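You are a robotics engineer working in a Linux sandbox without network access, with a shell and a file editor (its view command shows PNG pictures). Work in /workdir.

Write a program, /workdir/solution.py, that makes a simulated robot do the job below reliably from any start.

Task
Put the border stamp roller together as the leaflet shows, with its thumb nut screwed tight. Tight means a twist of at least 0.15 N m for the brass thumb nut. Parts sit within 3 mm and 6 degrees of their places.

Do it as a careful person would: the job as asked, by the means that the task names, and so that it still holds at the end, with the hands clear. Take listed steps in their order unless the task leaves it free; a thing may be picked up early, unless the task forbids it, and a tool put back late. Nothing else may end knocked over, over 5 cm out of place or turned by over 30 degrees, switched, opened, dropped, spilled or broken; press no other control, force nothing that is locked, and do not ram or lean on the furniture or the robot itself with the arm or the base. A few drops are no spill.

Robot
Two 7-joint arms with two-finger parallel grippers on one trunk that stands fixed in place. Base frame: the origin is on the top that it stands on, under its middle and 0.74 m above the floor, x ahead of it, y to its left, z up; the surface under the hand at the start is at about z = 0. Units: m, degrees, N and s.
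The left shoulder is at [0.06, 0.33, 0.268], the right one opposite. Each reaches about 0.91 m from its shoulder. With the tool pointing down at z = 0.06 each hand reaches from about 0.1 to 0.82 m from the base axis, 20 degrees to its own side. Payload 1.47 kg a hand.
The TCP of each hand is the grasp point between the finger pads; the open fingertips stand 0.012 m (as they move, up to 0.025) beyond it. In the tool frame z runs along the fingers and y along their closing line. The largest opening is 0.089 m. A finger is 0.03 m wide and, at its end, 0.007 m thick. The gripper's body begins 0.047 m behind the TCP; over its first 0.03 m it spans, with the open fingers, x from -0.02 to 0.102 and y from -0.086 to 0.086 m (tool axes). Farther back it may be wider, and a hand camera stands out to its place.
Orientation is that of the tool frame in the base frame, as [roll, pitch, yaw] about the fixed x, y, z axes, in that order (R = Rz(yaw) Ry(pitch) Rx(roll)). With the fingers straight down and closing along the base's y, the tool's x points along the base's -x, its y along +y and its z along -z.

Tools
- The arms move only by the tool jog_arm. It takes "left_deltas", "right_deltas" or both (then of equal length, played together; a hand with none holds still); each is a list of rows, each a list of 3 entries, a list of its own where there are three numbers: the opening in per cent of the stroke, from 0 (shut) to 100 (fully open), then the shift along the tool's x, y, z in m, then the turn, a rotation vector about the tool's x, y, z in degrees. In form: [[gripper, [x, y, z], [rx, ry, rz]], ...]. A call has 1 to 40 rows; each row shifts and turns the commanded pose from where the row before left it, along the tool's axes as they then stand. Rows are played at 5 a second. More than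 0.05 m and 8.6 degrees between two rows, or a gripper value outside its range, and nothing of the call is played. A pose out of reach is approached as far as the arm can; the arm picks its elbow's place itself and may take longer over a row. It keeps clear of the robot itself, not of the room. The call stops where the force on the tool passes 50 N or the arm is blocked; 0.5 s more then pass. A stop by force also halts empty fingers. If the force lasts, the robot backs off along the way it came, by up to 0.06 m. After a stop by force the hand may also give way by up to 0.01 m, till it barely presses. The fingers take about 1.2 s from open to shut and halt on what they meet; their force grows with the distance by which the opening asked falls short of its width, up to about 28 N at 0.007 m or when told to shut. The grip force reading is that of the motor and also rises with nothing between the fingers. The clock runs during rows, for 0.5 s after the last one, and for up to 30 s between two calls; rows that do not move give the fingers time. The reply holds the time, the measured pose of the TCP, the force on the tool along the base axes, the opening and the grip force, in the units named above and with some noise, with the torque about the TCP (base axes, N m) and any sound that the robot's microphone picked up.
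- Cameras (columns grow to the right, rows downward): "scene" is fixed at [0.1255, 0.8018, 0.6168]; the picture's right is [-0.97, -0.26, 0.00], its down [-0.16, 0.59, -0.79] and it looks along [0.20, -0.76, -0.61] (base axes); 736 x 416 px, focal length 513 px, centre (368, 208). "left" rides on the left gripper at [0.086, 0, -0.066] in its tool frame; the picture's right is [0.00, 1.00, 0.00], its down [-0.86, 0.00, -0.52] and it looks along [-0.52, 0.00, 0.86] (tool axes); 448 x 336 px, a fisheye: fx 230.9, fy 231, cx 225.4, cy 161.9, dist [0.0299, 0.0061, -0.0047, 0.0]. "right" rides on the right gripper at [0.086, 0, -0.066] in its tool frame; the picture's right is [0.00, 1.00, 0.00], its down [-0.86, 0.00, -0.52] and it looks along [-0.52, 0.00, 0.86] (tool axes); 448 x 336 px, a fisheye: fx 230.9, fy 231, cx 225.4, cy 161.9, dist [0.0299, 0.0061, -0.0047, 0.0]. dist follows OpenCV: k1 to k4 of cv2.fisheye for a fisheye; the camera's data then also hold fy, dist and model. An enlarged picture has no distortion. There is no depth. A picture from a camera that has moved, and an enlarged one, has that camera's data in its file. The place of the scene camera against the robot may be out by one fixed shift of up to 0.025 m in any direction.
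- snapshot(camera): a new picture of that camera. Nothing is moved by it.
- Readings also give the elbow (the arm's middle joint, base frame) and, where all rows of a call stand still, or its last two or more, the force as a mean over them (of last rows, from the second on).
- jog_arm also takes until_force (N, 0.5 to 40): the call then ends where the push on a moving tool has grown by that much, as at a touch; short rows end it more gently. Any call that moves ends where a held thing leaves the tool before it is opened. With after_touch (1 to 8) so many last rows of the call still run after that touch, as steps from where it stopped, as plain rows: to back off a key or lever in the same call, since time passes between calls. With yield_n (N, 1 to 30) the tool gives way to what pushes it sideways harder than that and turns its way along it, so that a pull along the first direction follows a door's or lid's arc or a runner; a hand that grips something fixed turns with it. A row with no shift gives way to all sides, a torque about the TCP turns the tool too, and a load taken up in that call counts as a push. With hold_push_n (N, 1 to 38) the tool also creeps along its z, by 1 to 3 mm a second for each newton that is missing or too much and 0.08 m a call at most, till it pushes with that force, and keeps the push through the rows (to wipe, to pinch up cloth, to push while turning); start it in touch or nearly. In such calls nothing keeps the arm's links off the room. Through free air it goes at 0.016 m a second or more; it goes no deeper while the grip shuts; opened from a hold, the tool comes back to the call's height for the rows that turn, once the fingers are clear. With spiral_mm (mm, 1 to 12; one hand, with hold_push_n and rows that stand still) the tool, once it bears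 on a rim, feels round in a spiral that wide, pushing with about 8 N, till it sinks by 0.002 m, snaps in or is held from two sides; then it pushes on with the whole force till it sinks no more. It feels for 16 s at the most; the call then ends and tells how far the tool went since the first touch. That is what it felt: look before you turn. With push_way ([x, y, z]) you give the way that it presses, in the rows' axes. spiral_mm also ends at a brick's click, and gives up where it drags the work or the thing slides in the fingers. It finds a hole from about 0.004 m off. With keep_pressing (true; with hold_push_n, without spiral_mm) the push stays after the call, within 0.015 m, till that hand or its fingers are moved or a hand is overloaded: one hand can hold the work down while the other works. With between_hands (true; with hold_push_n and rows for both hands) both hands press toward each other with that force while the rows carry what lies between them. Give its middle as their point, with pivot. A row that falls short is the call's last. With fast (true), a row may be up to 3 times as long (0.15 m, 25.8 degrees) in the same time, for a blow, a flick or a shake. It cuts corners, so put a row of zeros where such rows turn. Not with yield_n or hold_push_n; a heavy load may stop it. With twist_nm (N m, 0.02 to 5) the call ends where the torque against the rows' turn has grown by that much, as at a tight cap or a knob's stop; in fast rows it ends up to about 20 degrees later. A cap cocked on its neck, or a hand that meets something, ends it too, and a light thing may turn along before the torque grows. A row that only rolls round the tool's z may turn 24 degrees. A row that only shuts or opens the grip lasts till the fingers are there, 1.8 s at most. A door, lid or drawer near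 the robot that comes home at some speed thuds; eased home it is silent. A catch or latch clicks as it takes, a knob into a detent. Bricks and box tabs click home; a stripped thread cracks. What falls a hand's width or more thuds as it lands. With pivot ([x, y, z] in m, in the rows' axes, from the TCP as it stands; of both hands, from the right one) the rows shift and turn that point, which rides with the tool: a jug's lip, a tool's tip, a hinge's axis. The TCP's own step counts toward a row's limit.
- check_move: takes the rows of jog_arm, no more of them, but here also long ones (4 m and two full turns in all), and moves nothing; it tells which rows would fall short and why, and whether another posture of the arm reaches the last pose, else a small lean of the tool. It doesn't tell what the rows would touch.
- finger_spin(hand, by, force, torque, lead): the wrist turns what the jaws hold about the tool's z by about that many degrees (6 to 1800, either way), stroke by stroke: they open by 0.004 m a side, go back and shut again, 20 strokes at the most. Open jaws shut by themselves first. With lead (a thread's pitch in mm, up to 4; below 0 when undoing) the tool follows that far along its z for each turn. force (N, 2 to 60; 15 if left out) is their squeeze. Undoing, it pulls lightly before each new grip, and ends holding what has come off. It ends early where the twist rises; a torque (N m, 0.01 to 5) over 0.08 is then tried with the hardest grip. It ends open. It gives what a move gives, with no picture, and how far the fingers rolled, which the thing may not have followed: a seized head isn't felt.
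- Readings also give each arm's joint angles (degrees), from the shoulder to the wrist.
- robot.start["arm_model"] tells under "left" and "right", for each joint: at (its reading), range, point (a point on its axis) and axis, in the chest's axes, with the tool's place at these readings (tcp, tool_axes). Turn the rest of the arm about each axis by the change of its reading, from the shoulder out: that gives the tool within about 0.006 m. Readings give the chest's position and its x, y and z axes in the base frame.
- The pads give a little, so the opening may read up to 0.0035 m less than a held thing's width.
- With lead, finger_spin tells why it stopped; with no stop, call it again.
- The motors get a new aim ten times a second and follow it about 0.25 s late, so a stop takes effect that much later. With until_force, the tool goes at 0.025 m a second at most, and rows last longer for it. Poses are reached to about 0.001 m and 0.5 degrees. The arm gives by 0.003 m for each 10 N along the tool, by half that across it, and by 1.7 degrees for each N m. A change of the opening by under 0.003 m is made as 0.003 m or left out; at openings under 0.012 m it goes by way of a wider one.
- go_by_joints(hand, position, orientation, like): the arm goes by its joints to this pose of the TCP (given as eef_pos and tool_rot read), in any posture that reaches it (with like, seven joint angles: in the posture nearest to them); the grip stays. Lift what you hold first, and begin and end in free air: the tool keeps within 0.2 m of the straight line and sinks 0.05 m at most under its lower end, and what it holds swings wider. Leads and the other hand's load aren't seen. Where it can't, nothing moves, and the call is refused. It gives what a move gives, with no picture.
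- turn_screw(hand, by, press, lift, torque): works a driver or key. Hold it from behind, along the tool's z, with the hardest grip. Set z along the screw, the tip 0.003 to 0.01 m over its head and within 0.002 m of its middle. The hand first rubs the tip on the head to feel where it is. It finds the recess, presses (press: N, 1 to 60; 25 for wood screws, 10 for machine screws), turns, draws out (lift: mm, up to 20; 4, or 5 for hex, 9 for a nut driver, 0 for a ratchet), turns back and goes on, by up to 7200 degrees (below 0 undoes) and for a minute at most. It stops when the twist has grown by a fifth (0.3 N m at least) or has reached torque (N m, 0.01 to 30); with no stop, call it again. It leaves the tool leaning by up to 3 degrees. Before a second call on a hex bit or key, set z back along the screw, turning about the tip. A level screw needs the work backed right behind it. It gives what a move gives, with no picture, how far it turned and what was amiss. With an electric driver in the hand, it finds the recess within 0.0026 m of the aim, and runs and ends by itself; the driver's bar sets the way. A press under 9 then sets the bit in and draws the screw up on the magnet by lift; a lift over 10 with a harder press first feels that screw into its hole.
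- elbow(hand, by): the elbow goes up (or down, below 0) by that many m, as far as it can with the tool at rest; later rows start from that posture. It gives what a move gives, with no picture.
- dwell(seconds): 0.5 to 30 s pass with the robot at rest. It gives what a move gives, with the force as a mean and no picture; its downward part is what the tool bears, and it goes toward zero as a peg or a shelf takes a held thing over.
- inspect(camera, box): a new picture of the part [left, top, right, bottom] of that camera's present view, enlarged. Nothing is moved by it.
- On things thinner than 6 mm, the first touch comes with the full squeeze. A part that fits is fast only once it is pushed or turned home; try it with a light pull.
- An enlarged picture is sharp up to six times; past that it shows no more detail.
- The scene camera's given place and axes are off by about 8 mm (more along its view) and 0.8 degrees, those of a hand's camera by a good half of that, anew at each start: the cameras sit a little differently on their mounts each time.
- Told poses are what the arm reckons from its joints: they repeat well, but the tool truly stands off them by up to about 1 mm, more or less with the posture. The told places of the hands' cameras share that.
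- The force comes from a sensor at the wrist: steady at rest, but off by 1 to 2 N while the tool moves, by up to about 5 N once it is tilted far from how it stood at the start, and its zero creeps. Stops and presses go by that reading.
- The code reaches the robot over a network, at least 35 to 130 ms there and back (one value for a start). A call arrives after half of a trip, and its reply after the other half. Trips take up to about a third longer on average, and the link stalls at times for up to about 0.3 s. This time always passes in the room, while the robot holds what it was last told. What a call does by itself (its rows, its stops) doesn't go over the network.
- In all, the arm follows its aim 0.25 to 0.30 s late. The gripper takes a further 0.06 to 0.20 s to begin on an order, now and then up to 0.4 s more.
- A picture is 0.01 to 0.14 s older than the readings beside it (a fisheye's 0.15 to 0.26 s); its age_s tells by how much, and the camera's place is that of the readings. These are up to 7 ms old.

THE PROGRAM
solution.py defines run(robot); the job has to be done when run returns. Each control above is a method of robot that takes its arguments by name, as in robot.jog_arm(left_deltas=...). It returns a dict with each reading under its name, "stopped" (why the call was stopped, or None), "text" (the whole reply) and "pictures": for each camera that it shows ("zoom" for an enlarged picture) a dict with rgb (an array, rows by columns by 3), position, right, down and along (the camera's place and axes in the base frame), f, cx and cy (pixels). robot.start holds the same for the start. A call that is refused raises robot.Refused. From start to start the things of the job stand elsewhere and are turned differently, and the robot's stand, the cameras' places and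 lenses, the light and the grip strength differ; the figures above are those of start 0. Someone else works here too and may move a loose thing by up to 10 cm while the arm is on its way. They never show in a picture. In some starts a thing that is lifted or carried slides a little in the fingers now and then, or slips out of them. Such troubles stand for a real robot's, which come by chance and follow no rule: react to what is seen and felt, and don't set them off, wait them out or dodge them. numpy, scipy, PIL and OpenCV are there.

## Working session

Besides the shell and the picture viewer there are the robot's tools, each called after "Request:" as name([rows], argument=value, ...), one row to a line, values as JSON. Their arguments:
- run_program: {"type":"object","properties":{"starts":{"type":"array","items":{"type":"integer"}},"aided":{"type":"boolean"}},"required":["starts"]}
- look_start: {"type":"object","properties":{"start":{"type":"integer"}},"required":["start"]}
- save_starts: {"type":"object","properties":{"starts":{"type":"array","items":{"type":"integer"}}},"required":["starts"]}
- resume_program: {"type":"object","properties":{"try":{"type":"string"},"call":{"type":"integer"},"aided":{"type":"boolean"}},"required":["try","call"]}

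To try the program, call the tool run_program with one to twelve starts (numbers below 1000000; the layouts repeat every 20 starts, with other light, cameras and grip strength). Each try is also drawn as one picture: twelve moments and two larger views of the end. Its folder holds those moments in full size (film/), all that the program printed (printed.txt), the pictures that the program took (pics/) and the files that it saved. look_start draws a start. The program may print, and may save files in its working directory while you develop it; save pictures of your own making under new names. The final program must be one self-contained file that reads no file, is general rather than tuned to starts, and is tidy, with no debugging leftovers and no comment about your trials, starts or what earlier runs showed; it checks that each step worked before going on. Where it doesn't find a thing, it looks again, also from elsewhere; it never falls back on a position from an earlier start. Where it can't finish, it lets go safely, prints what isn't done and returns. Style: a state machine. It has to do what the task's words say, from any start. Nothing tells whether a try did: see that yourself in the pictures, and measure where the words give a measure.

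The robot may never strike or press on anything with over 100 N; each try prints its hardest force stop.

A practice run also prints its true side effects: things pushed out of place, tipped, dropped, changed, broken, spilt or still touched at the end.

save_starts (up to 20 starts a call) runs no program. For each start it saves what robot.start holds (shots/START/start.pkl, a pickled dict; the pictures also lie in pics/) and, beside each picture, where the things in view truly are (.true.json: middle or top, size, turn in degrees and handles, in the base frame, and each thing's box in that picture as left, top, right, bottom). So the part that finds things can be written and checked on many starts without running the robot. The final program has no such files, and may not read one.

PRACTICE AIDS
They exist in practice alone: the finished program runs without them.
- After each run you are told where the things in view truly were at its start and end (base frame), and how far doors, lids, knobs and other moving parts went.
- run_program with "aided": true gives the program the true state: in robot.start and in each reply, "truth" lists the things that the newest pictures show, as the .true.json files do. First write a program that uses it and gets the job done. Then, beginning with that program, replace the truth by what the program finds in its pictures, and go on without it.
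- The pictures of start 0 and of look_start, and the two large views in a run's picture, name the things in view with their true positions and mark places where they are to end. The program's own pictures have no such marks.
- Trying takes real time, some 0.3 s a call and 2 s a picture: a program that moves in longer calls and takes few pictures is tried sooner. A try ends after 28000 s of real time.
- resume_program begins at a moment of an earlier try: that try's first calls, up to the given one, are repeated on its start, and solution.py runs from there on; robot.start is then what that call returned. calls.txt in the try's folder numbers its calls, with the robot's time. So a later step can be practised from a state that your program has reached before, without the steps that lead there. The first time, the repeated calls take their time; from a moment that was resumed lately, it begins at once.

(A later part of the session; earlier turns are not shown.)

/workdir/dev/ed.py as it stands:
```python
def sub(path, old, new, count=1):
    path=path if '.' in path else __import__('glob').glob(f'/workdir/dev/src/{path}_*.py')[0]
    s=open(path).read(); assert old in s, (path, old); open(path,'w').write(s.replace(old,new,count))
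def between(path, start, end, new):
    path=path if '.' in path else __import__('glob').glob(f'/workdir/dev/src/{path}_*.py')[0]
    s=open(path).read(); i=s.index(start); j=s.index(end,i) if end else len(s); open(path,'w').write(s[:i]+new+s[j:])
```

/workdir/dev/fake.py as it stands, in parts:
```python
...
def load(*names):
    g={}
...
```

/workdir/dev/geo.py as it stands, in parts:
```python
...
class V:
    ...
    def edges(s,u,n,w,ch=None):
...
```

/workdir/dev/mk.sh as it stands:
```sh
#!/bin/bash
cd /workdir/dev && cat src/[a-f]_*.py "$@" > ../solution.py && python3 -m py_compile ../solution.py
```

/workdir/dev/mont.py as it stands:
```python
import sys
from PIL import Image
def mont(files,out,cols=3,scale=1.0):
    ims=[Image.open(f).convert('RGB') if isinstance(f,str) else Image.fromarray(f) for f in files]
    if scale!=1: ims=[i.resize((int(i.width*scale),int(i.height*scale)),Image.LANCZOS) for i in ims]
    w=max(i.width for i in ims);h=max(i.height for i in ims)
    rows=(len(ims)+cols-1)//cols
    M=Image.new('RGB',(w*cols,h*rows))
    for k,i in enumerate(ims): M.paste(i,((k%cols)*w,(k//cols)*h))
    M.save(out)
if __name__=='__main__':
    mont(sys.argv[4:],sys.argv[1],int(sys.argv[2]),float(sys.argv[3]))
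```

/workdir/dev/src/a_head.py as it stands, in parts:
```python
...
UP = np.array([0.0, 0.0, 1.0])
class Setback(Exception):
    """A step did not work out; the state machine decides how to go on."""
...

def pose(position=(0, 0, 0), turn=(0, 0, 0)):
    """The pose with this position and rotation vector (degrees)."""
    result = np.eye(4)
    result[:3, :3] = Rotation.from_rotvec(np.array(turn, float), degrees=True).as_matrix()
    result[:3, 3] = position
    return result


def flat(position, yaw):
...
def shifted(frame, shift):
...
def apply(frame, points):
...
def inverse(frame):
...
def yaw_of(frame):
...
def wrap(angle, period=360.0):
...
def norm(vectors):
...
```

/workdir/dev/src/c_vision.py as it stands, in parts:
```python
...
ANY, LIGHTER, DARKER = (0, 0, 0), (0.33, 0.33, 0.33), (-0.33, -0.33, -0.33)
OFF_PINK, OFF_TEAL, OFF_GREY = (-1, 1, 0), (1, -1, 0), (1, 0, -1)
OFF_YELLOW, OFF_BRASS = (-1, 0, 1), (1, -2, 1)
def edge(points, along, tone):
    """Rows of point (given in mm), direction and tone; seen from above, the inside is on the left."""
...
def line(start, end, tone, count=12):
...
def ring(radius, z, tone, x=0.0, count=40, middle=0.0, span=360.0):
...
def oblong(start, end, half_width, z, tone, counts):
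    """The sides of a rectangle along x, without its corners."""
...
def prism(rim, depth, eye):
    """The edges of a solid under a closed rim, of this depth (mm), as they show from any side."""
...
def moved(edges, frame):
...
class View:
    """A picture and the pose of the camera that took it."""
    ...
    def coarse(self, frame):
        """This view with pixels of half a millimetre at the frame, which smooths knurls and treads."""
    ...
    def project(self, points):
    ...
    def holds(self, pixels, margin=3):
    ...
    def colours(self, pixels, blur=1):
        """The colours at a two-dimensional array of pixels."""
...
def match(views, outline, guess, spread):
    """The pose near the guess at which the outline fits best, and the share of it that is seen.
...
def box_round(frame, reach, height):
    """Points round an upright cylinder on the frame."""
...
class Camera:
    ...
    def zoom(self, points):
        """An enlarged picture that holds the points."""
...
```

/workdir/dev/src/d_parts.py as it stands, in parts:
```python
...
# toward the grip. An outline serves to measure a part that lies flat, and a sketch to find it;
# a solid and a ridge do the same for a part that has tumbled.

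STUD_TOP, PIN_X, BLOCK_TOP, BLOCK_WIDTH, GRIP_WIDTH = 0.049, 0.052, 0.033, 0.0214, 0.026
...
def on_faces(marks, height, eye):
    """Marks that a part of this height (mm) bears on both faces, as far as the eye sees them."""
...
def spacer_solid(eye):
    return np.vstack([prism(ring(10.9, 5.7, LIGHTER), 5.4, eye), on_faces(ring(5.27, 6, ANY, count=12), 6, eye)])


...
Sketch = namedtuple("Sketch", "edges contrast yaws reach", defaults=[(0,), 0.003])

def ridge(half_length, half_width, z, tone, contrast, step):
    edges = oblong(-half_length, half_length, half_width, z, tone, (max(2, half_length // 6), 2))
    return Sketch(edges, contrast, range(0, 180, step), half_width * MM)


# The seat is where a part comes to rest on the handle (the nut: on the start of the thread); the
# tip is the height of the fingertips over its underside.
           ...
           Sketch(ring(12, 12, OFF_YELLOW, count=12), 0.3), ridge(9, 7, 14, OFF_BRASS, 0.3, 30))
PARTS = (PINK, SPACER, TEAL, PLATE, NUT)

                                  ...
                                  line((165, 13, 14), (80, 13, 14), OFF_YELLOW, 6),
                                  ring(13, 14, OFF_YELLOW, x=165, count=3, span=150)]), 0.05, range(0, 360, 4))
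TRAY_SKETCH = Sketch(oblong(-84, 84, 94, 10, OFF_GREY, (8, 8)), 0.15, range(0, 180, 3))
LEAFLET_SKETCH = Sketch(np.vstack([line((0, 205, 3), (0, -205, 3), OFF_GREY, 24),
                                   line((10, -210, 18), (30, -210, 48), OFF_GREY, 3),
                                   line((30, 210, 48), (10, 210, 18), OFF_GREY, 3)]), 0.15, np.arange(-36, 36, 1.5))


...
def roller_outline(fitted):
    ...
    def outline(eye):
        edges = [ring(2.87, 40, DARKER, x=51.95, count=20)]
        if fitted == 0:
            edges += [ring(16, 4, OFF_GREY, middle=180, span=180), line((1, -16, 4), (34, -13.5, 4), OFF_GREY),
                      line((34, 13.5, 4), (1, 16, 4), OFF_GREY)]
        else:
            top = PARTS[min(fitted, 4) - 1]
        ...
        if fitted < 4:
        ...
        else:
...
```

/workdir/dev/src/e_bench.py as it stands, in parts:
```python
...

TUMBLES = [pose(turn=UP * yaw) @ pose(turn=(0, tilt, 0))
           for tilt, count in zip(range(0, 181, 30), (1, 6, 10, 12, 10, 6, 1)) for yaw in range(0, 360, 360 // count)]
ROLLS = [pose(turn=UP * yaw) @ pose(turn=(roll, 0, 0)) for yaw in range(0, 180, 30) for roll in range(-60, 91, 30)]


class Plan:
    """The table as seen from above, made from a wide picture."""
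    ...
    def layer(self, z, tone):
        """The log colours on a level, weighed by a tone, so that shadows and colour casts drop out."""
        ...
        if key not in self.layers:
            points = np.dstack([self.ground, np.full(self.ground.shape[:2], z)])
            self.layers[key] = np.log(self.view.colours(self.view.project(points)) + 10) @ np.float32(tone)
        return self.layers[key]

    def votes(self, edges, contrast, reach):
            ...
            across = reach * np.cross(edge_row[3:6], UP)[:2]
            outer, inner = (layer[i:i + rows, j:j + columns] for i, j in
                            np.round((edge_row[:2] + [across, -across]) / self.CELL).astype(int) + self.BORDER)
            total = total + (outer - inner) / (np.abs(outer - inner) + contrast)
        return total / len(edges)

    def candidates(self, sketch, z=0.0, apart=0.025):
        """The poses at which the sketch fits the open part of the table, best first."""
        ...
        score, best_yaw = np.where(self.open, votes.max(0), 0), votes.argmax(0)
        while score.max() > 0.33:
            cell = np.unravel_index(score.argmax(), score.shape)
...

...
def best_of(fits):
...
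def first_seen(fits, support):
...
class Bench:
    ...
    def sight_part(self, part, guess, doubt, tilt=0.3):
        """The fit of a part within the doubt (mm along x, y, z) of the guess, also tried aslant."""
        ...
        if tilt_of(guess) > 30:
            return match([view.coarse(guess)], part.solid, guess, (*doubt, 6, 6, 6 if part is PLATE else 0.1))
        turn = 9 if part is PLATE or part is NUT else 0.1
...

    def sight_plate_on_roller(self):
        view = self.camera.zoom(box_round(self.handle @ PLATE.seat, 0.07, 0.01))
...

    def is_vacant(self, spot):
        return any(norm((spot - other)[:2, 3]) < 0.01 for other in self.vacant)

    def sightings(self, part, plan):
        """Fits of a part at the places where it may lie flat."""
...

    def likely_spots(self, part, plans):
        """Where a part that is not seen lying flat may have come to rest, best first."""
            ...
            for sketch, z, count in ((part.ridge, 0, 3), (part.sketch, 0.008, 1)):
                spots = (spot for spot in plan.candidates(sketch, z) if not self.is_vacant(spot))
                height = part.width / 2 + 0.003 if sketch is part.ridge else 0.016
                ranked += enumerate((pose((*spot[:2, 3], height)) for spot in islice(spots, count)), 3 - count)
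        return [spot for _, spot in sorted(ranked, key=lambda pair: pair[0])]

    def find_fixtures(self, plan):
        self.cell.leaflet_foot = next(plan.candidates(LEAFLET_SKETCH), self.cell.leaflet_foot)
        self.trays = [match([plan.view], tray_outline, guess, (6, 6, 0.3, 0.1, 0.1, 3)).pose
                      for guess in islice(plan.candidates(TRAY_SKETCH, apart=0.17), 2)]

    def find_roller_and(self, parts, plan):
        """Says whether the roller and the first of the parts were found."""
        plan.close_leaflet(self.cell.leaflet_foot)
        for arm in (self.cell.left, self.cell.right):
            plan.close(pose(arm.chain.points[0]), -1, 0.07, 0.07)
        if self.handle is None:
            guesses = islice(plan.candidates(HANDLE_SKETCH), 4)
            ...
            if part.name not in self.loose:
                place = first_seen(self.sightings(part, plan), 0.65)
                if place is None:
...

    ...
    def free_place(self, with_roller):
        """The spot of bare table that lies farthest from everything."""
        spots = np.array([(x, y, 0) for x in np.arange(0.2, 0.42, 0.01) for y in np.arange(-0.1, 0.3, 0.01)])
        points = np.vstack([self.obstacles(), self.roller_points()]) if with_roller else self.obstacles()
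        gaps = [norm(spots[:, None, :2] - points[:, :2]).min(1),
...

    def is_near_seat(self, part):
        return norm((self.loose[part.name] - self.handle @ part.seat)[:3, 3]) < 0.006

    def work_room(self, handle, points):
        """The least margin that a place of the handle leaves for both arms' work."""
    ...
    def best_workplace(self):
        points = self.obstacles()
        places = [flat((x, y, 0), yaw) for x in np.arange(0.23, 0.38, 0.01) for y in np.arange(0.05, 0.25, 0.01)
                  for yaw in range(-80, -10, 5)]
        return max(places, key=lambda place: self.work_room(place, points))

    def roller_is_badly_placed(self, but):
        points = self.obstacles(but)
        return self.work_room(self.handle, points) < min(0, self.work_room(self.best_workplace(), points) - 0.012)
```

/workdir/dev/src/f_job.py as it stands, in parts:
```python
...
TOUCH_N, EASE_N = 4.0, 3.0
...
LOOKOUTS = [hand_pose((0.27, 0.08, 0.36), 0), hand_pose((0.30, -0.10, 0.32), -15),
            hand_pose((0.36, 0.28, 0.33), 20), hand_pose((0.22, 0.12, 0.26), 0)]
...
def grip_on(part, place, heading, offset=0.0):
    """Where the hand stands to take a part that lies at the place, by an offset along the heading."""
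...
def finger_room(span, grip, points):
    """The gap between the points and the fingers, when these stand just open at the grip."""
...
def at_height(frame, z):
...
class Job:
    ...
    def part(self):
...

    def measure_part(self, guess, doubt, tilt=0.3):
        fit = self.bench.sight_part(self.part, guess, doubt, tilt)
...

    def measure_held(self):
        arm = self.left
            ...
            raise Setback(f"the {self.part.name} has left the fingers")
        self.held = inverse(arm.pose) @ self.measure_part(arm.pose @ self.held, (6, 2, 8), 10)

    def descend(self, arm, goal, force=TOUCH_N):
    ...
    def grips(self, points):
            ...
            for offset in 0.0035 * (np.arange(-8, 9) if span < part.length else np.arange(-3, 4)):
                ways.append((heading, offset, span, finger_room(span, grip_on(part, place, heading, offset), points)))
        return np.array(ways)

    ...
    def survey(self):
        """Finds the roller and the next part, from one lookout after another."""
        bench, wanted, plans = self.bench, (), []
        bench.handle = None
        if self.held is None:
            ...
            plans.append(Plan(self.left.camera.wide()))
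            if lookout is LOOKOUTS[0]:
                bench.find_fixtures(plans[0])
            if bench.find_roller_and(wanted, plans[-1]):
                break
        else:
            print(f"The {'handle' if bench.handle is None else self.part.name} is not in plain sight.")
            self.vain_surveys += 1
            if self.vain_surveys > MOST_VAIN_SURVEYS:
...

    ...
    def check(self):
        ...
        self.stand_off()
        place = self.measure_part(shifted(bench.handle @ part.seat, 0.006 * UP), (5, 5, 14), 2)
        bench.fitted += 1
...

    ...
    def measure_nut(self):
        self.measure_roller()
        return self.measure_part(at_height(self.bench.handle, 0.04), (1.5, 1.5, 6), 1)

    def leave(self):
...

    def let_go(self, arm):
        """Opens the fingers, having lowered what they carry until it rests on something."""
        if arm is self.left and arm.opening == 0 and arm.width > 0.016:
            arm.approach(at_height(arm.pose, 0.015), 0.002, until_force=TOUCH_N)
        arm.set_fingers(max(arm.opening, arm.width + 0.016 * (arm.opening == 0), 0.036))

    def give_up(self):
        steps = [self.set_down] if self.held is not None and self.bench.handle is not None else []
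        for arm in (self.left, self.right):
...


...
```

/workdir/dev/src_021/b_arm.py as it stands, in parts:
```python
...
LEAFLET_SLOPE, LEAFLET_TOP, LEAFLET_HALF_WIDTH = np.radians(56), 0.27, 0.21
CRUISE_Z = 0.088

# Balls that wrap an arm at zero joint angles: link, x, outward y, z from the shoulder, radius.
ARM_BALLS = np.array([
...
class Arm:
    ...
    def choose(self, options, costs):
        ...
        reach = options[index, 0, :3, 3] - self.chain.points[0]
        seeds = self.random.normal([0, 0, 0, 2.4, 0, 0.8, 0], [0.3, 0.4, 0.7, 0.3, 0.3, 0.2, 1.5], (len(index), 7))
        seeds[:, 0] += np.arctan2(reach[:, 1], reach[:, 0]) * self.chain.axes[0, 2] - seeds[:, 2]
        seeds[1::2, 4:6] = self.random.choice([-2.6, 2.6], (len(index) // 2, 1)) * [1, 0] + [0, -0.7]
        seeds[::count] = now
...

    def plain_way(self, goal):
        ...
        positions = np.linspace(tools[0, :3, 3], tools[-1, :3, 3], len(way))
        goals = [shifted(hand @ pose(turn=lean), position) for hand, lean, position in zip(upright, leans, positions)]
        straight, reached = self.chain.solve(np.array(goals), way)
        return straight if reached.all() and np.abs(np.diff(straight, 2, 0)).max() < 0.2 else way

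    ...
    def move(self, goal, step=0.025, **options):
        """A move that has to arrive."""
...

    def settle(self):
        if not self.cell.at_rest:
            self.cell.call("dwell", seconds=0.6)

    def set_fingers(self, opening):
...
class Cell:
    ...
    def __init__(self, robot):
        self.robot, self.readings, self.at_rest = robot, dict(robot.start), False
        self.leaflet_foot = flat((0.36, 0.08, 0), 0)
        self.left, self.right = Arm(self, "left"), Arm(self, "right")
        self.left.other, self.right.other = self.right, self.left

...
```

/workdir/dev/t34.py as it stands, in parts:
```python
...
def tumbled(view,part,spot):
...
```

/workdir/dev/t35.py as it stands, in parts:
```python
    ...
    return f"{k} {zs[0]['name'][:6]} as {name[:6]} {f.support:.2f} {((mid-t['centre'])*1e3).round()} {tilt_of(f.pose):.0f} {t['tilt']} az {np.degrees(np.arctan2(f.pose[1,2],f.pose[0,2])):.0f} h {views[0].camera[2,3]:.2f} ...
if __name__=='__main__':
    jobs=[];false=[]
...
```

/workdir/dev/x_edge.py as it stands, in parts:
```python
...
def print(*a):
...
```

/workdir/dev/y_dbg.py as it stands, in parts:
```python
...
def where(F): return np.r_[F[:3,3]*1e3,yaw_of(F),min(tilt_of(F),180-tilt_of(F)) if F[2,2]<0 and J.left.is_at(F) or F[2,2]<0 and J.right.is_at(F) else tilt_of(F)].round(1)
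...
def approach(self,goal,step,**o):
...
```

```bash
cd /workdir/runs; for s in 017_start41 024_start73; do echo == $s; grep -B8 -A14 'Arrange.*left the tool' $s/dbg.txt | cut -c1-170; done; grep -v '^    v' 026_start79/dbg.txt | sed -n '/^\[337\]/,/is on/p' | cut -c1-170
```

```text
== 017_start41
    v7 side plate 0.36 at [213.2 122.7  10.5  -1.6   0. ] d [ 3.2  4.7  2.5 -1.6]  true [340. -38.  14.] -83.0 0
    v8 side plate 0.96 at [340.2 -38.   15.   96.4   0. ] d [2.2 1.6 7.  0.4]  true [340. -38.  14.] -83.0 0
    v9 thumb nut 0.97 at [264.6 -81.9   6.3  -1.2   0. ] d [ 0.6 -1.9 -1.7 -1.2]  true [264. -82.   6.] -83.0 0
[19] ARRANGE fitted=0
    v10 roller 0.83 at [182.7 119.5   1.1  -1.    0. ] d [-1.1 -0.8  0.6 -0.1] 
      [35] left jog_arm 11 {'until_force': 4.0} [234.6 118.7  32.7  -0.9   0.2] F [0.1 0.1 0.2] Tz 0.0 w 41.6  
      [36] left jog_arm 1 {} [234.6 118.7  32.7  -0.9   0.2] F [0.1 0.  0.2] Tz -0.03 w 22.0  
      [39] left jog_arm 6 {} [299.7 100.6  59.7  -0.8   0.2] F [ 0.1  0.3 -0.1] Tz 0.0 w 0.0 stopped in row 6 (left hand): the held thing left the tool; the comman 
Arrange: the left hand did not arrive: stopped in row 6 (left hand): the held thing left the tool; the commanded pose is now the measured one.
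[39] RECOVER fitted=0
[42] SURVEY fitted=0
    v11 roller 0.99 at [219.5 109.9   0.8  -0.6   0. ] d [-0.5  1.9  0.3 -0.6] 
    v12 pink wheel 1.00 at [319.7 333.2   6.5   0.    0. ] d [ 1.7  1.2 -1.5  0. ]  true [318. 333.   6.] -101.0 0
    v13 spacer 0.79 at [256.4 -12.1  15.2  -0.    0. ] d [-1.6  1.9  7.2 -0. ]  true [256. -12.  14.] -83.0 0
    v14 teal wheel 1.00 at [248.2 393.6   6.3   0.    0. ] d [ 0.2  1.6 -1.7  0. ]  true [246. 393.   6.] -101.0 0
    v15 side plate 0.38 at [252.2 112.4   6.3 177.8   0. ] d [-5.7 -5.  -1.7  3.8]  true [340. -38.  14.] -83.0 0
    v16 side plate 0.95 at [340.  -38.3  14.4  96.3   0. ] d [1.9 1.8 6.4 0.3]  true [340. -38.  14.] -83.0 0
    v17 thumb nut 0.98 at [264.3 -81.9   6.4  -1.2   0. ] d [ 0.3 -1.9 -1.6 -1.2]  true [264. -82.   6.] -83.0 0
[51] ARRANGE fitted=0
    v18 roller 0.82 at [218.4 109.5   1.   -0.6   0. ] d [-1.2 -0.4  0.5 -0. ] 
      [67] left jog_arm 11 {'until_force': 4.0} [270.2 108.8  33.1  -0.5   0.1] F [0.3 0.2 0.2] Tz 0.0 w 41.2  
      [68] left jog_arm 1 {} [270.3 108.7  33.1  -0.5   0.1] F [0.5 0.1 0.2] Tz -0.03 w 22.0  
      [74] left jog_arm 1 {} [299.5  99.8  59.6 -26.8   0.2] F [ 0.3  0.3 -1.4] Tz 0.01 w 22.0  
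== 024_start73
    v12 side plate 0.79 at [ 351.5 -131.9   14.4   81.7    0. ] d [ 1.8  2.7  6.4 -2.3]  true [ 350. -130.   14.] -98.0 0
    v13 side plate 0.80 at [ 353.5 -134.3   10.    80.9    2.5] d [-0.3  0.5  2.  -3. ]  true [ 350. -130.   14.] -98.0 0
    v14 thumb nut 0.97 at [ 266.9 -154.3    6.7   -0.9    0. ] d [ 0.9 -2.3 -1.3 -0.9]  true [ 266. -153.    6.] -98.0 0
[10] ARRANGE fitted=0
    v15 roller 0.76 at [251.8  20.4   1.   88.4   0. ] d [ 0.4  2.5  0.5 -0.1] 
      [28] left jog_arm 12 {'until_force': 4.0} [253.1  72.1  32.9  88.5   0.2] F [0. 0. 0.] Tz 0.01 w 41.6  
      [30] left jog_arm 1 {} [253.1  72.1  32.9  88.5   0.1] F [0.  0.  0.3] Tz -0.02 w 22.0  
      [32] left jog_arm 4 {} [258.   73.4  63.8  88.6   0.2] F [-0.8 -0.2  0.8] Tz 0.02 w 5.6 stopped in row 1 (left hand): the held thing left the tool; the comman 
Arrange: the left hand did not arrive: stopped in row 1 (left hand): the held thing left the tool; the commanded pose is now the measured one.
[32] RECOVER fitted=0
[36] SURVEY fitted=0
    v16 tray 0.98 at [ 306.1 -123.9    0.    81.5    0. ] d [-1.9 -0.4  0.   0.5] 
    v17 tray 0.96 at [275.8 328.9   0.   86.2   0. ] d [ 0.8  0.2  0.  -0.8] 
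    v18 roller 0.75 at [255.2  17.3   0.7  87.7   0. ] d [-0.7  0.8  0.2 -0.3] 
    v19 pink wheel 1.00 at [315.5 301.7   7.4   0.    0. ] d [ 1.5  1.7 -0.6  0. ]  true [313. 302.   6.] -94.0 0
    v20 spacer 0.74 at [276.6 -84.6  14.3  -0.    0. ] d [-1.4  1.4  6.3 -0. ]  true [276. -84.  14.] -98.0 0
    v21 spacer 0.74 at [276.9 -85.1  13.1   0.    1.7] d [-1.1  0.9  5.1 -0. ]  true [276. -84.  14.] -98.0 0
    v22 teal wheel 1.00 at [236.9 352.8   6.1   0.    0. ] d [ 0.9  2.8 -1.9  0. ]  true [234. 352.   6.] -94.0 0
    v23 side plate 0.36 at [257.5  43.2   6.3  77.5   0. ] d [-0.4 -3.5 -1.7 -6.5]  true [ 350. -130.   14.] -98.0 0
    v24 side plate 0.34 at [259.   42.8   9.7  83.4   8.6] d [-0.7 -5.1  1.7 -0.7]  true [ 350. -130.   14.] -98.0 0
    v25 side plate 0.77 at [ 351.  -131.2   14.4   81.6    0. ] d [ 2.5  3.3  6.4 -2.4]  true [ 350. -130.   14.] -98.0 0
    v26 side plate 0.77 at [ 353.  -133.7    9.8   80.8    2.6] d [ 0.2  1.   1.8 -3.2]  true [ 350. -130.   14.] -98.0 0
    v27 thumb nut 0.95 at [ 266.3 -153.6    6.7   -0.9    0. ] d [ 0.3 -3.6 -1.3 -0.9]  true [ 266. -153.    6.] -98.0 0
[337] SET_DOWN fitted=3
      [348] left jog_arm 37 {'until_force': 4.0} [199.5  90.4  17.1 -90.2   0. ] F [ 0.4 -0.3  1.1] Tz 0.0 w 77.9 stopped in row 37 (left hand): the force on the tool cha
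[352] SURVEY fitted=3
[358] FETCH fitted=3
      [375] left jog_arm 13 {'until_force': 4.0} [200.3  80.8  24.8  -0.2   0.1] F [ 0.2 -0.2  1.1] Tz -0.01 w 38.1 stopped in row 13 (left hand): the force on the tool c
      [378] left jog_arm 1 {} [200.4  81.1  25.9  -0.2   0.2] F [ 0.2 -0.1  1. ] Tz 0.0 w 22.1  
[381] FIT fitted=3
    held [  0.6  -0.2 -24.9  -0.    0.2   0. ]
      rel seat [ 0.27  0.32 18.   -0.04] aim err [0.38 0.1  0.03]
      [398] left jog_arm 19 {'until_force': 4.0} [270.8 162.8  59.1 138.8   0.2] F [-0.1 -0.3  2.8] Tz -0.01 w 22.1  
      rel seat [ 0.78 -0.07  0.2  -0.04] aim err [ 0.48 -0.5   1.2 ]
[401] CHECK fitted=3
The side plate is on.
```

```bash
cd /workdir/dev; cat > t44.py <<'E'
import glob,pickle,numpy as np,collections
exec(''.join(open(f).read() for f in sorted(glob.glob('src/[a-f]_*.py'))))
np.set_printoptions(precision=2,suppress=True,linewidth=200)
for d in sorted(glob.glob('../runs/02[0-6]*')):
    try: L=pickle.load(open(d+'/log.pkl','rb'))
    except Exception as e: continue
    E=[e for e in L if e['tag']=='tray']
    if not E: continue
    out=[]
    for e in (E[0],E[-1]):
        plan=Plan(View(e['pic'],e['camera'])); sk=LEAFLET_SKETCH
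        votes=np.array([plan.votes(moved(sk.edges,flat((0,0,0),yaw)),sk.contrast,sk.reach) for yaw in sk.yaws])
        sc=np.where(plan.open,votes.max(0),0); foot=next(plan.candidates(sk))
        t=e['truth'].get('roller leaflet')
        rel=apply(inverse(foot),t['centre'])*1e3 if t else 0
        far=np.abs(apply(inverse(foot),plan.places)[...,0])>.03
        out.append(f"{sc.max():.2f} next {sc[far].max():.2f} {np.round(rel)} {wrap(yaw_of(foot)-t['yaw']-90):.0f}" if t else f'{sc.max():.2f}')
    print(d[-11:],*out,'trays',min(round(e['support'],2) for e in E),sep=' | ')
E
time python3 t44.py; awk 'length>110' src/* | wc -l;  awk 'length>100' src/* | wc -l; awk 'length>120' src/* | wc -l
```

```text
024_start72 | 0.49 next 0.28 [ 96.   1. 133.] 0 | 0.49 next 0.28 [ 96.   1. 133.] 0 | trays | 0.89
024_start73 | 0.48 next 0.33 [ 93.   0. 133.] 0 | 0.48 next 0.34 [ 93.   2. 133.] 0 | trays | 0.87
024_start74 | 0.47 next 0.32 [ 95.   1. 133.] 0 | 0.48 next 0.32 [ 95.   3. 133.] 0 | trays | 0.95
025_start74 | 0.47 next 0.32 [ 95.   1. 133.] 0 | 0.47 next 0.33 [ 97.   3. 133.] 0 | trays | 0.96
025_start75 | 0.54 next 0.35 [ 97.   2. 133.] 1 | 0.54 next 0.36 [ 97.   0. 133.] 1 | trays | 0.93
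025_start76 | 0.54 next 0.36 [ 96.   1. 133.] 0 | 0.54 next 0.36 [ 96.   1. 133.] 0 | trays | 0.96
025_start77 | 0.51 next 0.37 [ 96.   0. 133.] -0 | 0.51 next 0.31 [ 96.   0. 133.] -0 | trays | 0.89
026_start78 | 0.48 next 0.31 [ 99.  -0. 133.] 0 | 0.47 next 0.32 [ 97.  -0. 133.] 0 | trays | 0.97
026_start79 | 0.48 next 0.39 [ 97.   0. 133.] -0 | 0.48 next 0.34 [ 97.   0. 133.] -0 | trays | 0.96
026_start80 | 0.47 next 0.32 [ 95.  -2. 133.] 0 | 0.46 next 0.33 [ 95.   0. 133.] 0 | trays | 0.76
026_start81 | 0.48 next 0.29 [ 97.   1. 133.] 0 | 0.48 next 0.29 [ 97.   1. 133.] 0 | trays | 0.92
026_start82 | 0.51 next 0.33 [ 95.  -1. 133.] -0 | 0.50 next 0.33 [ 95.   1. 133.] -0 | trays | 0.91
026_start83 | 0.56 next 0.31 [ 96.  -1. 133.] 0 | 0.57 next 0.28 [ 96.  -1. 133.] 0 | trays | 0.8
026_start84 | 0.52 next 0.29 [ 97.  -1. 133.] -1 | 0.52 next 0.30 [ 95.  -1. 133.] -1 | trays | 0.91
026_start85 | 0.53 next 0.42 [ 96.   1. 133.] -1 | 0.53 next 0.41 [ 96.   1. 133.] -1 | trays | 0.95
21
95
0
real	0m27.579s
user	0m26.183s
sys	0m1.444s
```

```bash
cd /workdir/dev; cat > t45.py <<'E'
import glob,pickle,numpy as np,collections,sys
from mont import mont
exec(''.join(open(f).read() for f in sorted(glob.glob('src/[a-f]_*.py'))))
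np.set_printoptions(precision=2,suppress=True,linewidth=200)
ims=[]
for d in ('026_start85','026_start79','025_start77','025_start76'):
    L=pickle.load(open('../runs/'+d+'/log.pkl','rb')); e=[e for e in L if e['tag']=='tray'][0]
    plan=Plan(View(e['pic'],e['camera'])); sk=LEAFLET_SKETCH
    im=cv2.resize(e['pic']['rgb'],None,fx=1.6,fy=1.6)
    c=list(islice(plan.candidates(sk),400)); foot=c[0]
    other=next((x for x in c if abs((inverse(foot)@x)[0,3])>.03),None)
    for f,col in((foot,(0,255,0)),(other,(255,0,0))):
        if f is None: continue
        print(d,f[:2,3],yaw_of(f))
        for q in plan.view.project(apply(f,sk.edges[:,:3])): cv2.circle(im,tuple((q*1.6).round().astype(int)),2,col,-1)
    ims.append(im)
mont(ims,'a.png',2)
E
python3 t45.py
```

```text
026_start85 [ 0.42 -0.06] 0.0
026_start85 [0.24 0.62] 4.5
026_start79 [0.5  0.08] 4.5
026_start79 [0.3  0.56] 0.0
025_start77 [0.43 0.03] -10.499999999999998
025_start77 [0.3  0.58] 3.0000000000000004
025_start76 [0.47 0.04] 0.0
025_start76 [0.25 0.62] 4.5
```

View /workdir/dev/a.png

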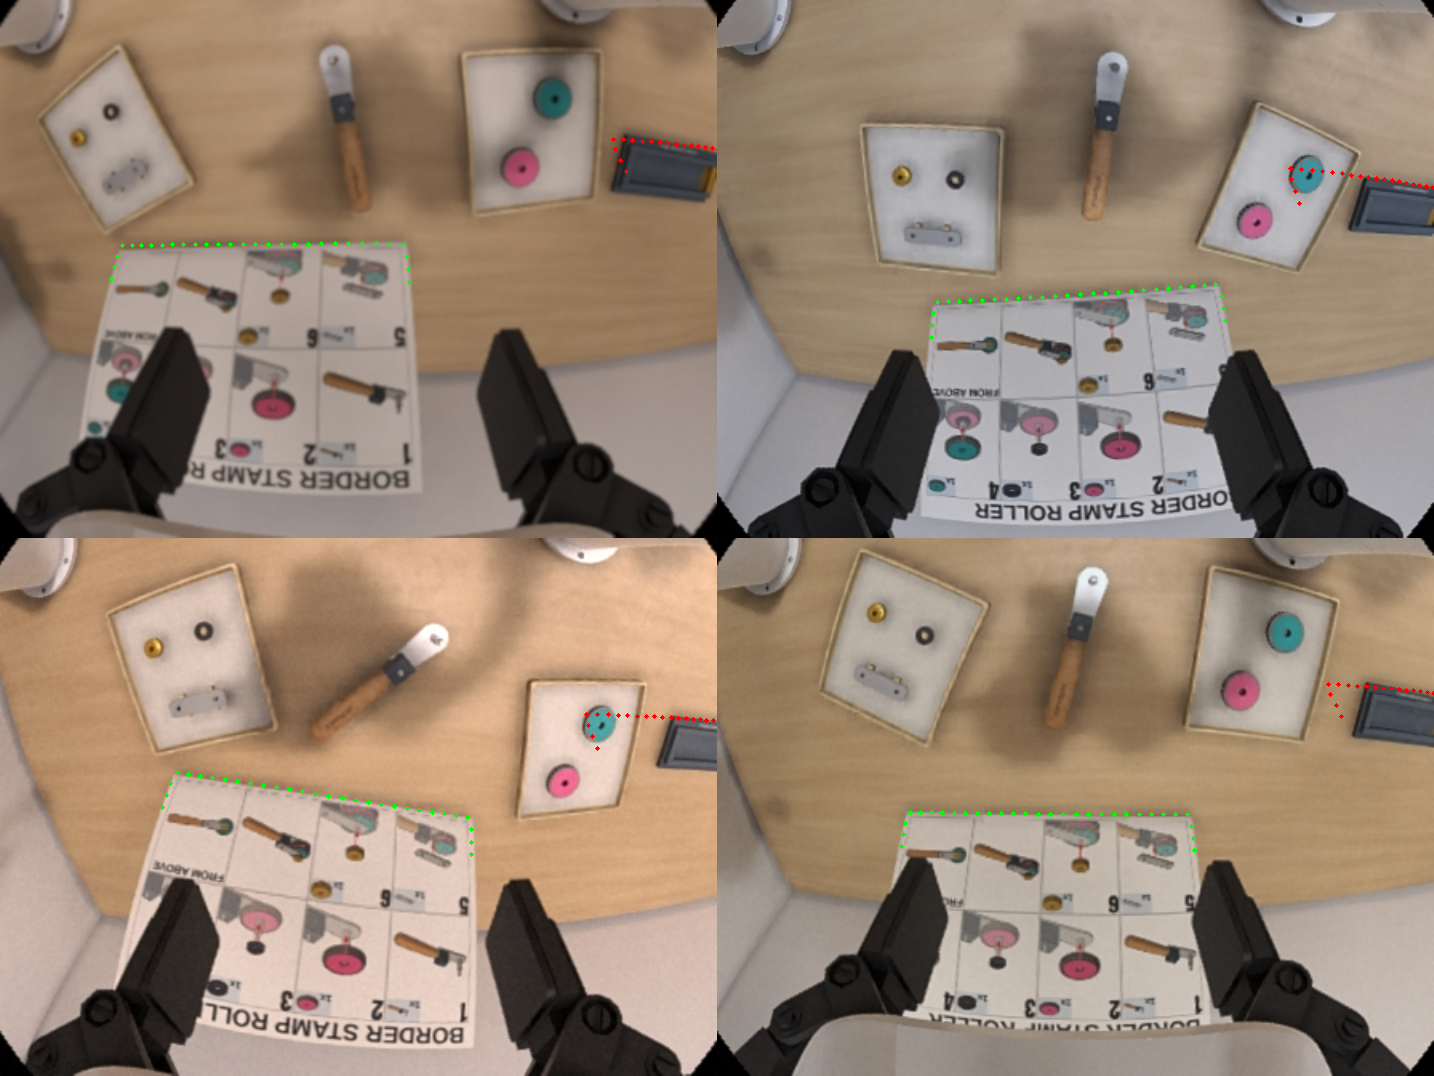

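```bash
cd /workdir/dev; cp -r src src_026; cat > e10.py <<'E'
from ed import *
sub('e','''            points = np.dstack([self.ground, np.full(self.ground.shape[:2], z)])
            self.layers[key] = np.log(self.view.colours(self.view.project(points)) + 10) @ np.float32(tone)
''','''            pixels = self.view.project(np.dstack([self.ground, np.full(self.ground.shape[:2], z)]))
            tints = np.log(self.view.colours(pixels) + 10) @ np.float32(tone)
            self.layers[key] = np.where(self.view.holds(pixels, 0), tints, np.nan)
''')
sub('e','''            total = total + (outer - inner) / (np.abs(outer - inner) + contrast)
''','''            change = np.where(np.isnan(outer - inner), 0, outer - inner)
            total = total + change / (np.abs(change) + contrast)
''')
E
python3 e10.py; cat > t46.py <<'E'
import glob,pickle,numpy as np,collections,json,sys
from PIL import Image
from multiprocessing import Pool
exec(''.join(open(f).read() for f in sorted(glob.glob('src/[a-f]_*.py'))))
np.set_printoptions(precision=2,suppress=True,linewidth=200)
def one(d):
    js=[j for j in sorted(glob.glob(d+'/pics/*_left.json'))[1:]]
    for j in js:
        c=json.load(open(j))
        if abs(c['position'][2]-.426)<.02 and abs(c['position'][1]-.08)<.02: break
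    else: return None
    c['rgb']=np.array(Image.open(j.replace('.json','.png')).convert('RGB'))
    cam=pose(c['position']); cam[:3,:3]=np.transpose([c[a] for a in('right','down','along')])
    plan=Plan(View(c,cam)); out=[]
    for con in (.15,.07):
        sk=LEAFLET_SKETCH._replace(contrast=con)
        votes=np.array([plan.votes(moved(sk.edges,flat((0,0,0),yaw)),sk.contrast,sk.reach) for yaw in sk.yaws])
        sc=np.where(plan.open,votes.max(0),0); cell=np.unravel_index(sc.argmax(),sc.shape); foot=flat(plan.places[cell],sk.yaws[votes.argmax(0)[cell]])
        far=np.abs(apply(inverse(foot),plan.places)[...,0])>.03
        out+=[sc.max(),sc[far].max(),sc.max()-sc[far].max()]
    return out+[foot[0,3],foot[1,3]]
if __name__=='__main__':
    D=sorted(glob.glob('../runs/01[4-9]*')+glob.glob('../runs/02[0-6]*'))
    a=np.array([x for x in Pool(4).map(one,D) if x]); print(len(a),len(D)); print(a.min(0),np.median(a,0),a.max(0),sep='\n')
E
nproc; time python3 t46.py
```

```text
2
67 67
[ 0.43  0.2   0.18  0.6   0.28  0.25  0.37 -0.07]
[0.51 0.25 0.25 0.68 0.33 0.34 0.47 0.08]
[0.6  0.33 0.36 0.76 0.46 0.43 0.52 0.18]
real	0m49.377s
user	1m31.995s
sys	0m1.911s
```

```bash
cd /workdir/dev; cat > e11.py <<'E'
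from ed import *
# parts
between('d','# The seat is where a part comes','PARTS = (PINK','''PLATE_SKETCH = Sketch(np.vstack([oblong(-39, 39, 11, 4, OFF_GREY, (8, 3)),
                                 *(ring(3, 4, np.divide(LIGHTER, 4), x=x, count=6) for x in (-26, 26))]),
                      0.02, range(0, 180, 6))

# seat: where the part comes to rest on the handle (the nut: on the start of the thread)
# tip: the height of the fingertips over its underside
# chance: the most support that its outline finds over the roller when the part is not there
Part = namedtuple("Part", "name width length height seat tip chance outline solid sketch ridge")
PINK = Part("pink wheel", 0.052, 0.052, 0.012, seat=pose(UP * 0.004), tip=0.002, chance=0.45,
            outline=partial(wheel_outline, 12, OFF_PINK), solid=partial(wheel_solid, 12, OFF_PINK, 24.5),
            sketch=Sketch(ring(22, 12, OFF_PINK, count=16), 0.2),
            ridge=ridge(21, 9, 29, (0.1, 2.1, -1.9), 0.15, 15))
SPACER = Part("spacer", 0.022, 0.022, 0.006, seat=pose(UP * 0.016), tip=-0.0005, chance=0.39,
              outline=spacer_outline, solid=spacer_solid, sketch=Sketch(ring(11, 6, LIGHTER, count=12), 0.3),
              ridge=ridge(9, 6, 14, LIGHTER, 0.4, 30))
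TEAL = Part("teal wheel", 0.052, 0.052, 0.010, seat=pose(UP * 0.022), tip=0.002, chance=0.45,
            outline=partial(wheel_outline, 10, OFF_TEAL), solid=partial(wheel_solid, 10, OFF_TEAL, 25.2),
            sketch=Sketch(ring(22, 10, OFF_TEAL, count=16), 0.2),
            ridge=ridge(21, 9, 29, (1.1, 0.1, -0.9), 0.15, 15))
PLATE = Part("side plate", 0.022, 0.078, 0.004, seat=pose((PIN_X / 2, 0, BLOCK_TOP)), tip=-0.001, chance=0.53,
             outline=plate_outline, solid=plate_solid, sketch=PLATE_SKETCH,
             ridge=ridge(38, 5, 22, (0.8, -0.2, -1.2), 0.15, 4))
NUT = Part("thumb nut", 0.024, 0.024, 0.014, seat=pose(UP * 0.043), tip=0.003, chance=0.42,
           outline=nut_outline, solid=nut_solid, sketch=Sketch(ring(12, 12, OFF_YELLOW, count=12), 0.3),
           ridge=ridge(9, 7, 14, OFF_BRASS, 0.3, 30))
''')
sub('d','''                                  ring(13, 14, OFF_YELLOW, x=165, count=3, span=150)]), 0.05, range(0, 360, 4))''','''                                  ring(13, 14, OFF_YELLOW, x=165, count=3, span=150)]),
                       0.05, range(0, 360, 4))''')
sub('d','''                                   line((30, 210, 48), (10, 210, 18), OFF_GREY, 3)]), 0.15, np.arange(-36, 36, 1.5))''','''                                   line((30, 210, 48), (10, 210, 18), OFF_GREY, 3)]),
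                        0.07, np.arange(-36, 36, 1.5))''')
sub('d','''    return np.vstack([prism(ring(10.9, 5.7, LIGHTER), 5.4, eye), on_faces(ring(5.27, 6, ANY, count=12), 6, eye)])''','''    return np.vstack([prism(ring(10.9, 5.7, LIGHTER), 5.4, eye),
                      on_faces(ring(5.27, 6, ANY, count=12), 6, eye)])''')
sub('d','''            edges += [ring(16, 4, OFF_GREY, middle=180, span=180), line((1, -16, 4), (34, -13.5, 4), OFF_GREY),
                      line((34, 13.5, 4), (1, 16, 4), OFF_GREY)]''','''            edges += [ring(16, 4, OFF_GREY, middle=180, span=180),
                      line((1, -16, 4), (34, -13.5, 4), OFF_GREY), line((34, 13.5, 4), (1, 16, 4), OFF_GREY)]''')
sub('d','''def ridge(half_length, half_width, z, tone, contrast, step):
''','''def ridge(half_length, half_width, z, tone, contrast, step):
    """The sketch of a part that stands on its edge."""
''')
sub('d','''# a solid and a ridge do the same for a part that has tumbled.''','''# a solid and a ridge do the same for a part that has tumbled. The eye is the camera's place in
# the part's frame.''')
# bench
sub('e','''TUMBLES = [pose(turn=UP * yaw) @ pose(turn=(0, tilt, 0))
           for tilt, count in zip(range(0, 181, 30), (1, 6, 10, 12, 10, 6, 1)) for yaw in range(0, 360, 360 // count)]
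ROLLS = [pose(turn=UP * yaw) @ pose(turn=(roll, 0, 0)) for yaw in range(0, 180, 30) for roll in range(-60, 91, 30)]
''','''TUMBLES = [pose(turn=UP * yaw) @ pose(turn=(0, tilt, 0))
           for tilt, count in zip(range(0, 181, 30), (1, 6, 10, 12, 10, 6, 1))
           for yaw in range(0, 360, 360 // count)]
ROLLS = [pose(turn=UP * yaw) @ pose(turn=(roll, 0, 0))
         for yaw in range(0, 180, 30) for roll in range(-60, 91, 30)]
''')
sub('e','''            outer, inner = (layer[i:i + rows, j:j + columns] for i, j in
                            np.round((edge_row[:2] + [across, -across]) / self.CELL).astype(int) + self.BORDER)
''','''            corners = np.round((edge_row[:2] + [across, -across]) / self.CELL).astype(int) + self.BORDER
            outer, inner = (layer[i:i + rows, j:j + columns] for i, j in corners)
''')
sub('e','def candidates(self, sketch, z=0.0, apart=0.025):','def candidates(self, sketch, z=0.0, apart=0.025, least=0.33):')
sub('e','while score.max() > 0.33:','while score.max() > least:')
between('e','    def sight_plate_on_roller','    def is_vacant','''    def sight_on_seat(self, part):
        return self.sight_part(part, shifted(self.handle @ part.seat, 0.006 * UP), (5, 5, 14), 2)

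    def sight_plate_across_roller(self):
        view = self.camera.zoom(box_round(self.handle @ PLATE.seat, 0.07, 0.01))
        rough = best_of(match([view], PLATE.outline, self.handle @ pose((x, 0, BLOCK_TOP), UP * yaw),
                              (24, 24, 4, 6, 6, 18)) for x in (0, 40) for yaw in range(0, 180, 30))
        return match([view], PLATE.outline, rough.pose, (3, 3, 3, 12, 12, 3))

''')
between('e','    def sightings','    def likely_spots','''    def find_part(self, part, plan):
        """Where a part lies flat, on the table or, if it is the next one, on the roller; else None."""
        is_next, guesses = part is PARTS[self.fitted], plan.candidates(part.sketch, 0.008)
        guesses = islice(filterfalse(self.is_vacant, guesses) if is_next else guesses, 4)
        place = first_seen((self.sight_part(part, guess, (9, 9, 9)) for guess in guesses), 0.65)
        if place is None and is_next and self.handle is not None:
            fit = self.sight_plate_across_roller() if part is PLATE else self.sight_on_seat(part)
            place = first_seen([fit], part.chance + 0.08)
        return place

''')
between('e','    def find_fixtures','    def find_roller_and','''    def find_fixtures(self, plan):
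        """Notes the trays and the leaflet; says whether the leaflet was found."""
        fits = (match([plan.view], tray_outline, guess, (6, 6, 0.3, 0.1, 0.1, 3))
                for guess in islice(plan.candidates(TRAY_SKETCH, apart=0.17), 2))
        self.trays = max([fit.pose for fit in fits if fit.support > 0.5], self.trays, key=len)
        foot = next(plan.candidates(LEAFLET_SKETCH, least=0.48), None)
        if foot is not None:
            self.cell.leaflet_foot = foot
        return foot is not None

''')
sub('e','place = first_seen(self.sightings(part, plan), 0.65)','place = self.find_part(part, plan)')
sub('e','''        return norm((self.loose[part.name] - self.handle @ part.seat)[:3, 3]) < 0.006''','''        miss = (self.loose[part.name] - self.handle @ part.seat)[:3, 3]
        return norm(miss[:2]) < 0.005 and miss[2] < 0.006''')
sub('e','''                ranked += enumerate((pose((*spot[:2, 3], height)) for spot in islice(spots, count)), 3 - count)''','''                ranked += enumerate((pose((*spot[:2, 3], height)) for spot in spots), 3 - count)''')
sub('e','''                spots = (spot for spot in plan.candidates(sketch, z) if not self.is_vacant(spot))''','''                spots = islice(filterfalse(self.is_vacant, plan.candidates(sketch, z)), count)''')
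sub('e','''        spots = np.array([(x, y, 0) for x in np.arange(0.2, 0.42, 0.01) for y in np.arange(-0.1, 0.3, 0.01)])
''','''        spots = np.array([(x, y, 0) for x in np.arange(0.2, 0.42, 0.01) for y in np.arange(-0.1, 0.3, 0.01)])
''')
sub('e','''        places = [flat((x, y, 0), yaw) for x in np.arange(0.23, 0.38, 0.01) for y in np.arange(0.05, 0.25, 0.01)
                  for yaw in range(-80, -10, 5)]''','''        places = [flat((x, y, 0), yaw) for x in np.arange(0.23, 0.38, 0.01)
                  for y in np.arange(0.05, 0.25, 0.01) for yaw in range(-80, -10, 5)]''')
sub('e','''        return self.work_room(self.handle, points) < min(0, self.work_room(self.best_workplace(), points) - 0.012)''','''        best_room = self.work_room(self.best_workplace(), points)
        return self.work_room(self.handle, points) < min(0, best_room - 0.012)''')
sub('e','''            return match([view.coarse(guess)], part.solid, guess, (*doubt, 6, 6, 6 if part is PLATE else 0.1))''','''            spin = 6 if part is PLATE else 0.1
            return match([view.coarse(guess)], part.solid, guess, (*doubt, 6, 6, spin))''')
# arm
sub('b','''CRUISE_Z = 0.088
''','''CRUISE_Z = 0.088
FAR_SIDE = flat((0.36, 0.08, 0), 0)  # the arms keep off this side of the table until the leaflet is seen
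''')
sub('b','''        self.leaflet_foot = flat((0.36, 0.08, 0), 0)
''','''        self.leaflet_foot = FAR_SIDE
''')
sub('b','''        seeds = self.random.normal([0, 0, 0, 2.4, 0, 0.8, 0], [0.3, 0.4, 0.7, 0.3, 0.3, 0.2, 1.5], (len(index), 7))
''','''        seeds = self.random.normal([0, 0, 0, 2.4, 0, 0.8, 0], [0.3, 0.4, 0.7, 0.3, 0.3, 0.2, 1.5],
                                   (len(index), 7))
''')
sub('b','''        goals = [shifted(hand @ pose(turn=lean), position) for hand, lean, position in zip(upright, leans, positions)]
''','''        goals = [shifted(hand @ pose(turn=lean), position)
                 for hand, lean, position in zip(upright, leans, positions)]
''')
sub('b','''    def settle(self):
''','''    def settle(self):
        """Waits out the age of the pictures after a move."""
''')
# job
between('f','    def measure_part','    def measure_held','''    def place_from(self, fit):
        if fit.support < self.part.chance:
            raise Setback(f"the {self.part.name} is not where it should be")
        return fit.pose

''')
sub('f','''        self.held = inverse(arm.pose) @ self.measure_part(arm.pose @ self.held, (6, 2, 8), 10)
''','''        fit = self.bench.sight_part(self.part, arm.pose @ self.held, (6, 2, 8), 10)
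        self.held = inverse(arm.pose) @ self.place_from(fit)
''')
sub('f','place = self.measure_part(shifted(bench.handle @ part.seat, 0.006 * UP), (5, 5, 14), 2)','place = self.place_from(bench.sight_on_seat(part))')
sub('f','''        return self.measure_part(at_height(self.bench.handle, 0.04), (1.5, 1.5, 6), 1)
''','''        fit = self.bench.sight_part(NUT, at_height(self.bench.handle, 0.04), (1.5, 1.5, 6), 1)
        if fit.support < NUT.chance:
            self.bench.fitted -= 1
        return self.place_from(fit)
''')
sub('f','''        bench, wanted, plans = self.bench, (), []
''','''        bench, wanted, plans, leaflet_seen = self.bench, (), [], False
''')
sub('f','''            if lookout is LOOKOUTS[0]:
                bench.find_fixtures(plans[0])
            if bench.find_roller_and(wanted, plans[-1]):
                break
        else:
            print(f"The {'handle' if bench.handle is None else self.part.name} is not in plain sight.")
''','''            leaflet_seen = leaflet_seen or bench.find_fixtures(plans[-1])
            if leaflet_seen and bench.find_roller_and(wanted, plans[-1]):
                break
        else:
            missing = "leaflet" if not leaflet_seen else "handle" if bench.handle is None else self.part.name
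            print(f"The {missing} is not in plain sight.")
''')
sub('f','''                ways.append((heading, offset, span, finger_room(span, grip_on(part, place, heading, offset), points)))
''','''                room = finger_room(span, grip_on(part, place, heading, offset), points)
                ways.append((heading, offset, span, room))
''')
between('f','    def let_go','    def give_up','''    def let_go(self, arm):
        """Opens the fingers, having lowered what they carry until it rests on something."""
        shut = arm.opening == 0
        if shut and arm is self.left and arm.width > 0.016:
            arm.approach(at_height(arm.pose, 0.015), 0.002, until_force=TOUCH_N)
        arm.set_fingers(max(arm.width + 0.016 if shut else arm.opening, 0.036))

''')
E
python3 e11.py; ./mk.sh; awk 'length>110 {print FILENAME": "FNR": "$0}' src/*
```

```text
src/f_job.py: 112:         options = [[top @ pose((-0.07, 0, 0)), top, at_height(top, self.part.seat[2, 3] + 0.025)] for top in tops]
src/f_job.py: 231:             return [at_height(hands[0], CRUISE_Z), hands[0], *(at_height(hand, 0.064) for hand in hands), hands[-1]]
src/f_job.py: 249:         """Takes the next part with the fingers clear of its neighbours and, if it lies aslant, level on it."""
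src/f_job.py: 254:         costs = np.array([20 * np.clip(1 - room / 0.008, 0, None) ** 2 + 200 * abs(offset) + 8 * (span > part.width)
src/f_job.py: 348:         self.left.visit([[handle @ hand_pose(UP * z, side) for z in (CRUISE_Z + 0.01, 0.064)] for side in (0, 180)],
src/f_job.py: 419:                         [3 * tilt_left(part, self.held, lean) + 0.05 * lean - min(0, body_room(hand, points) / MM)
```

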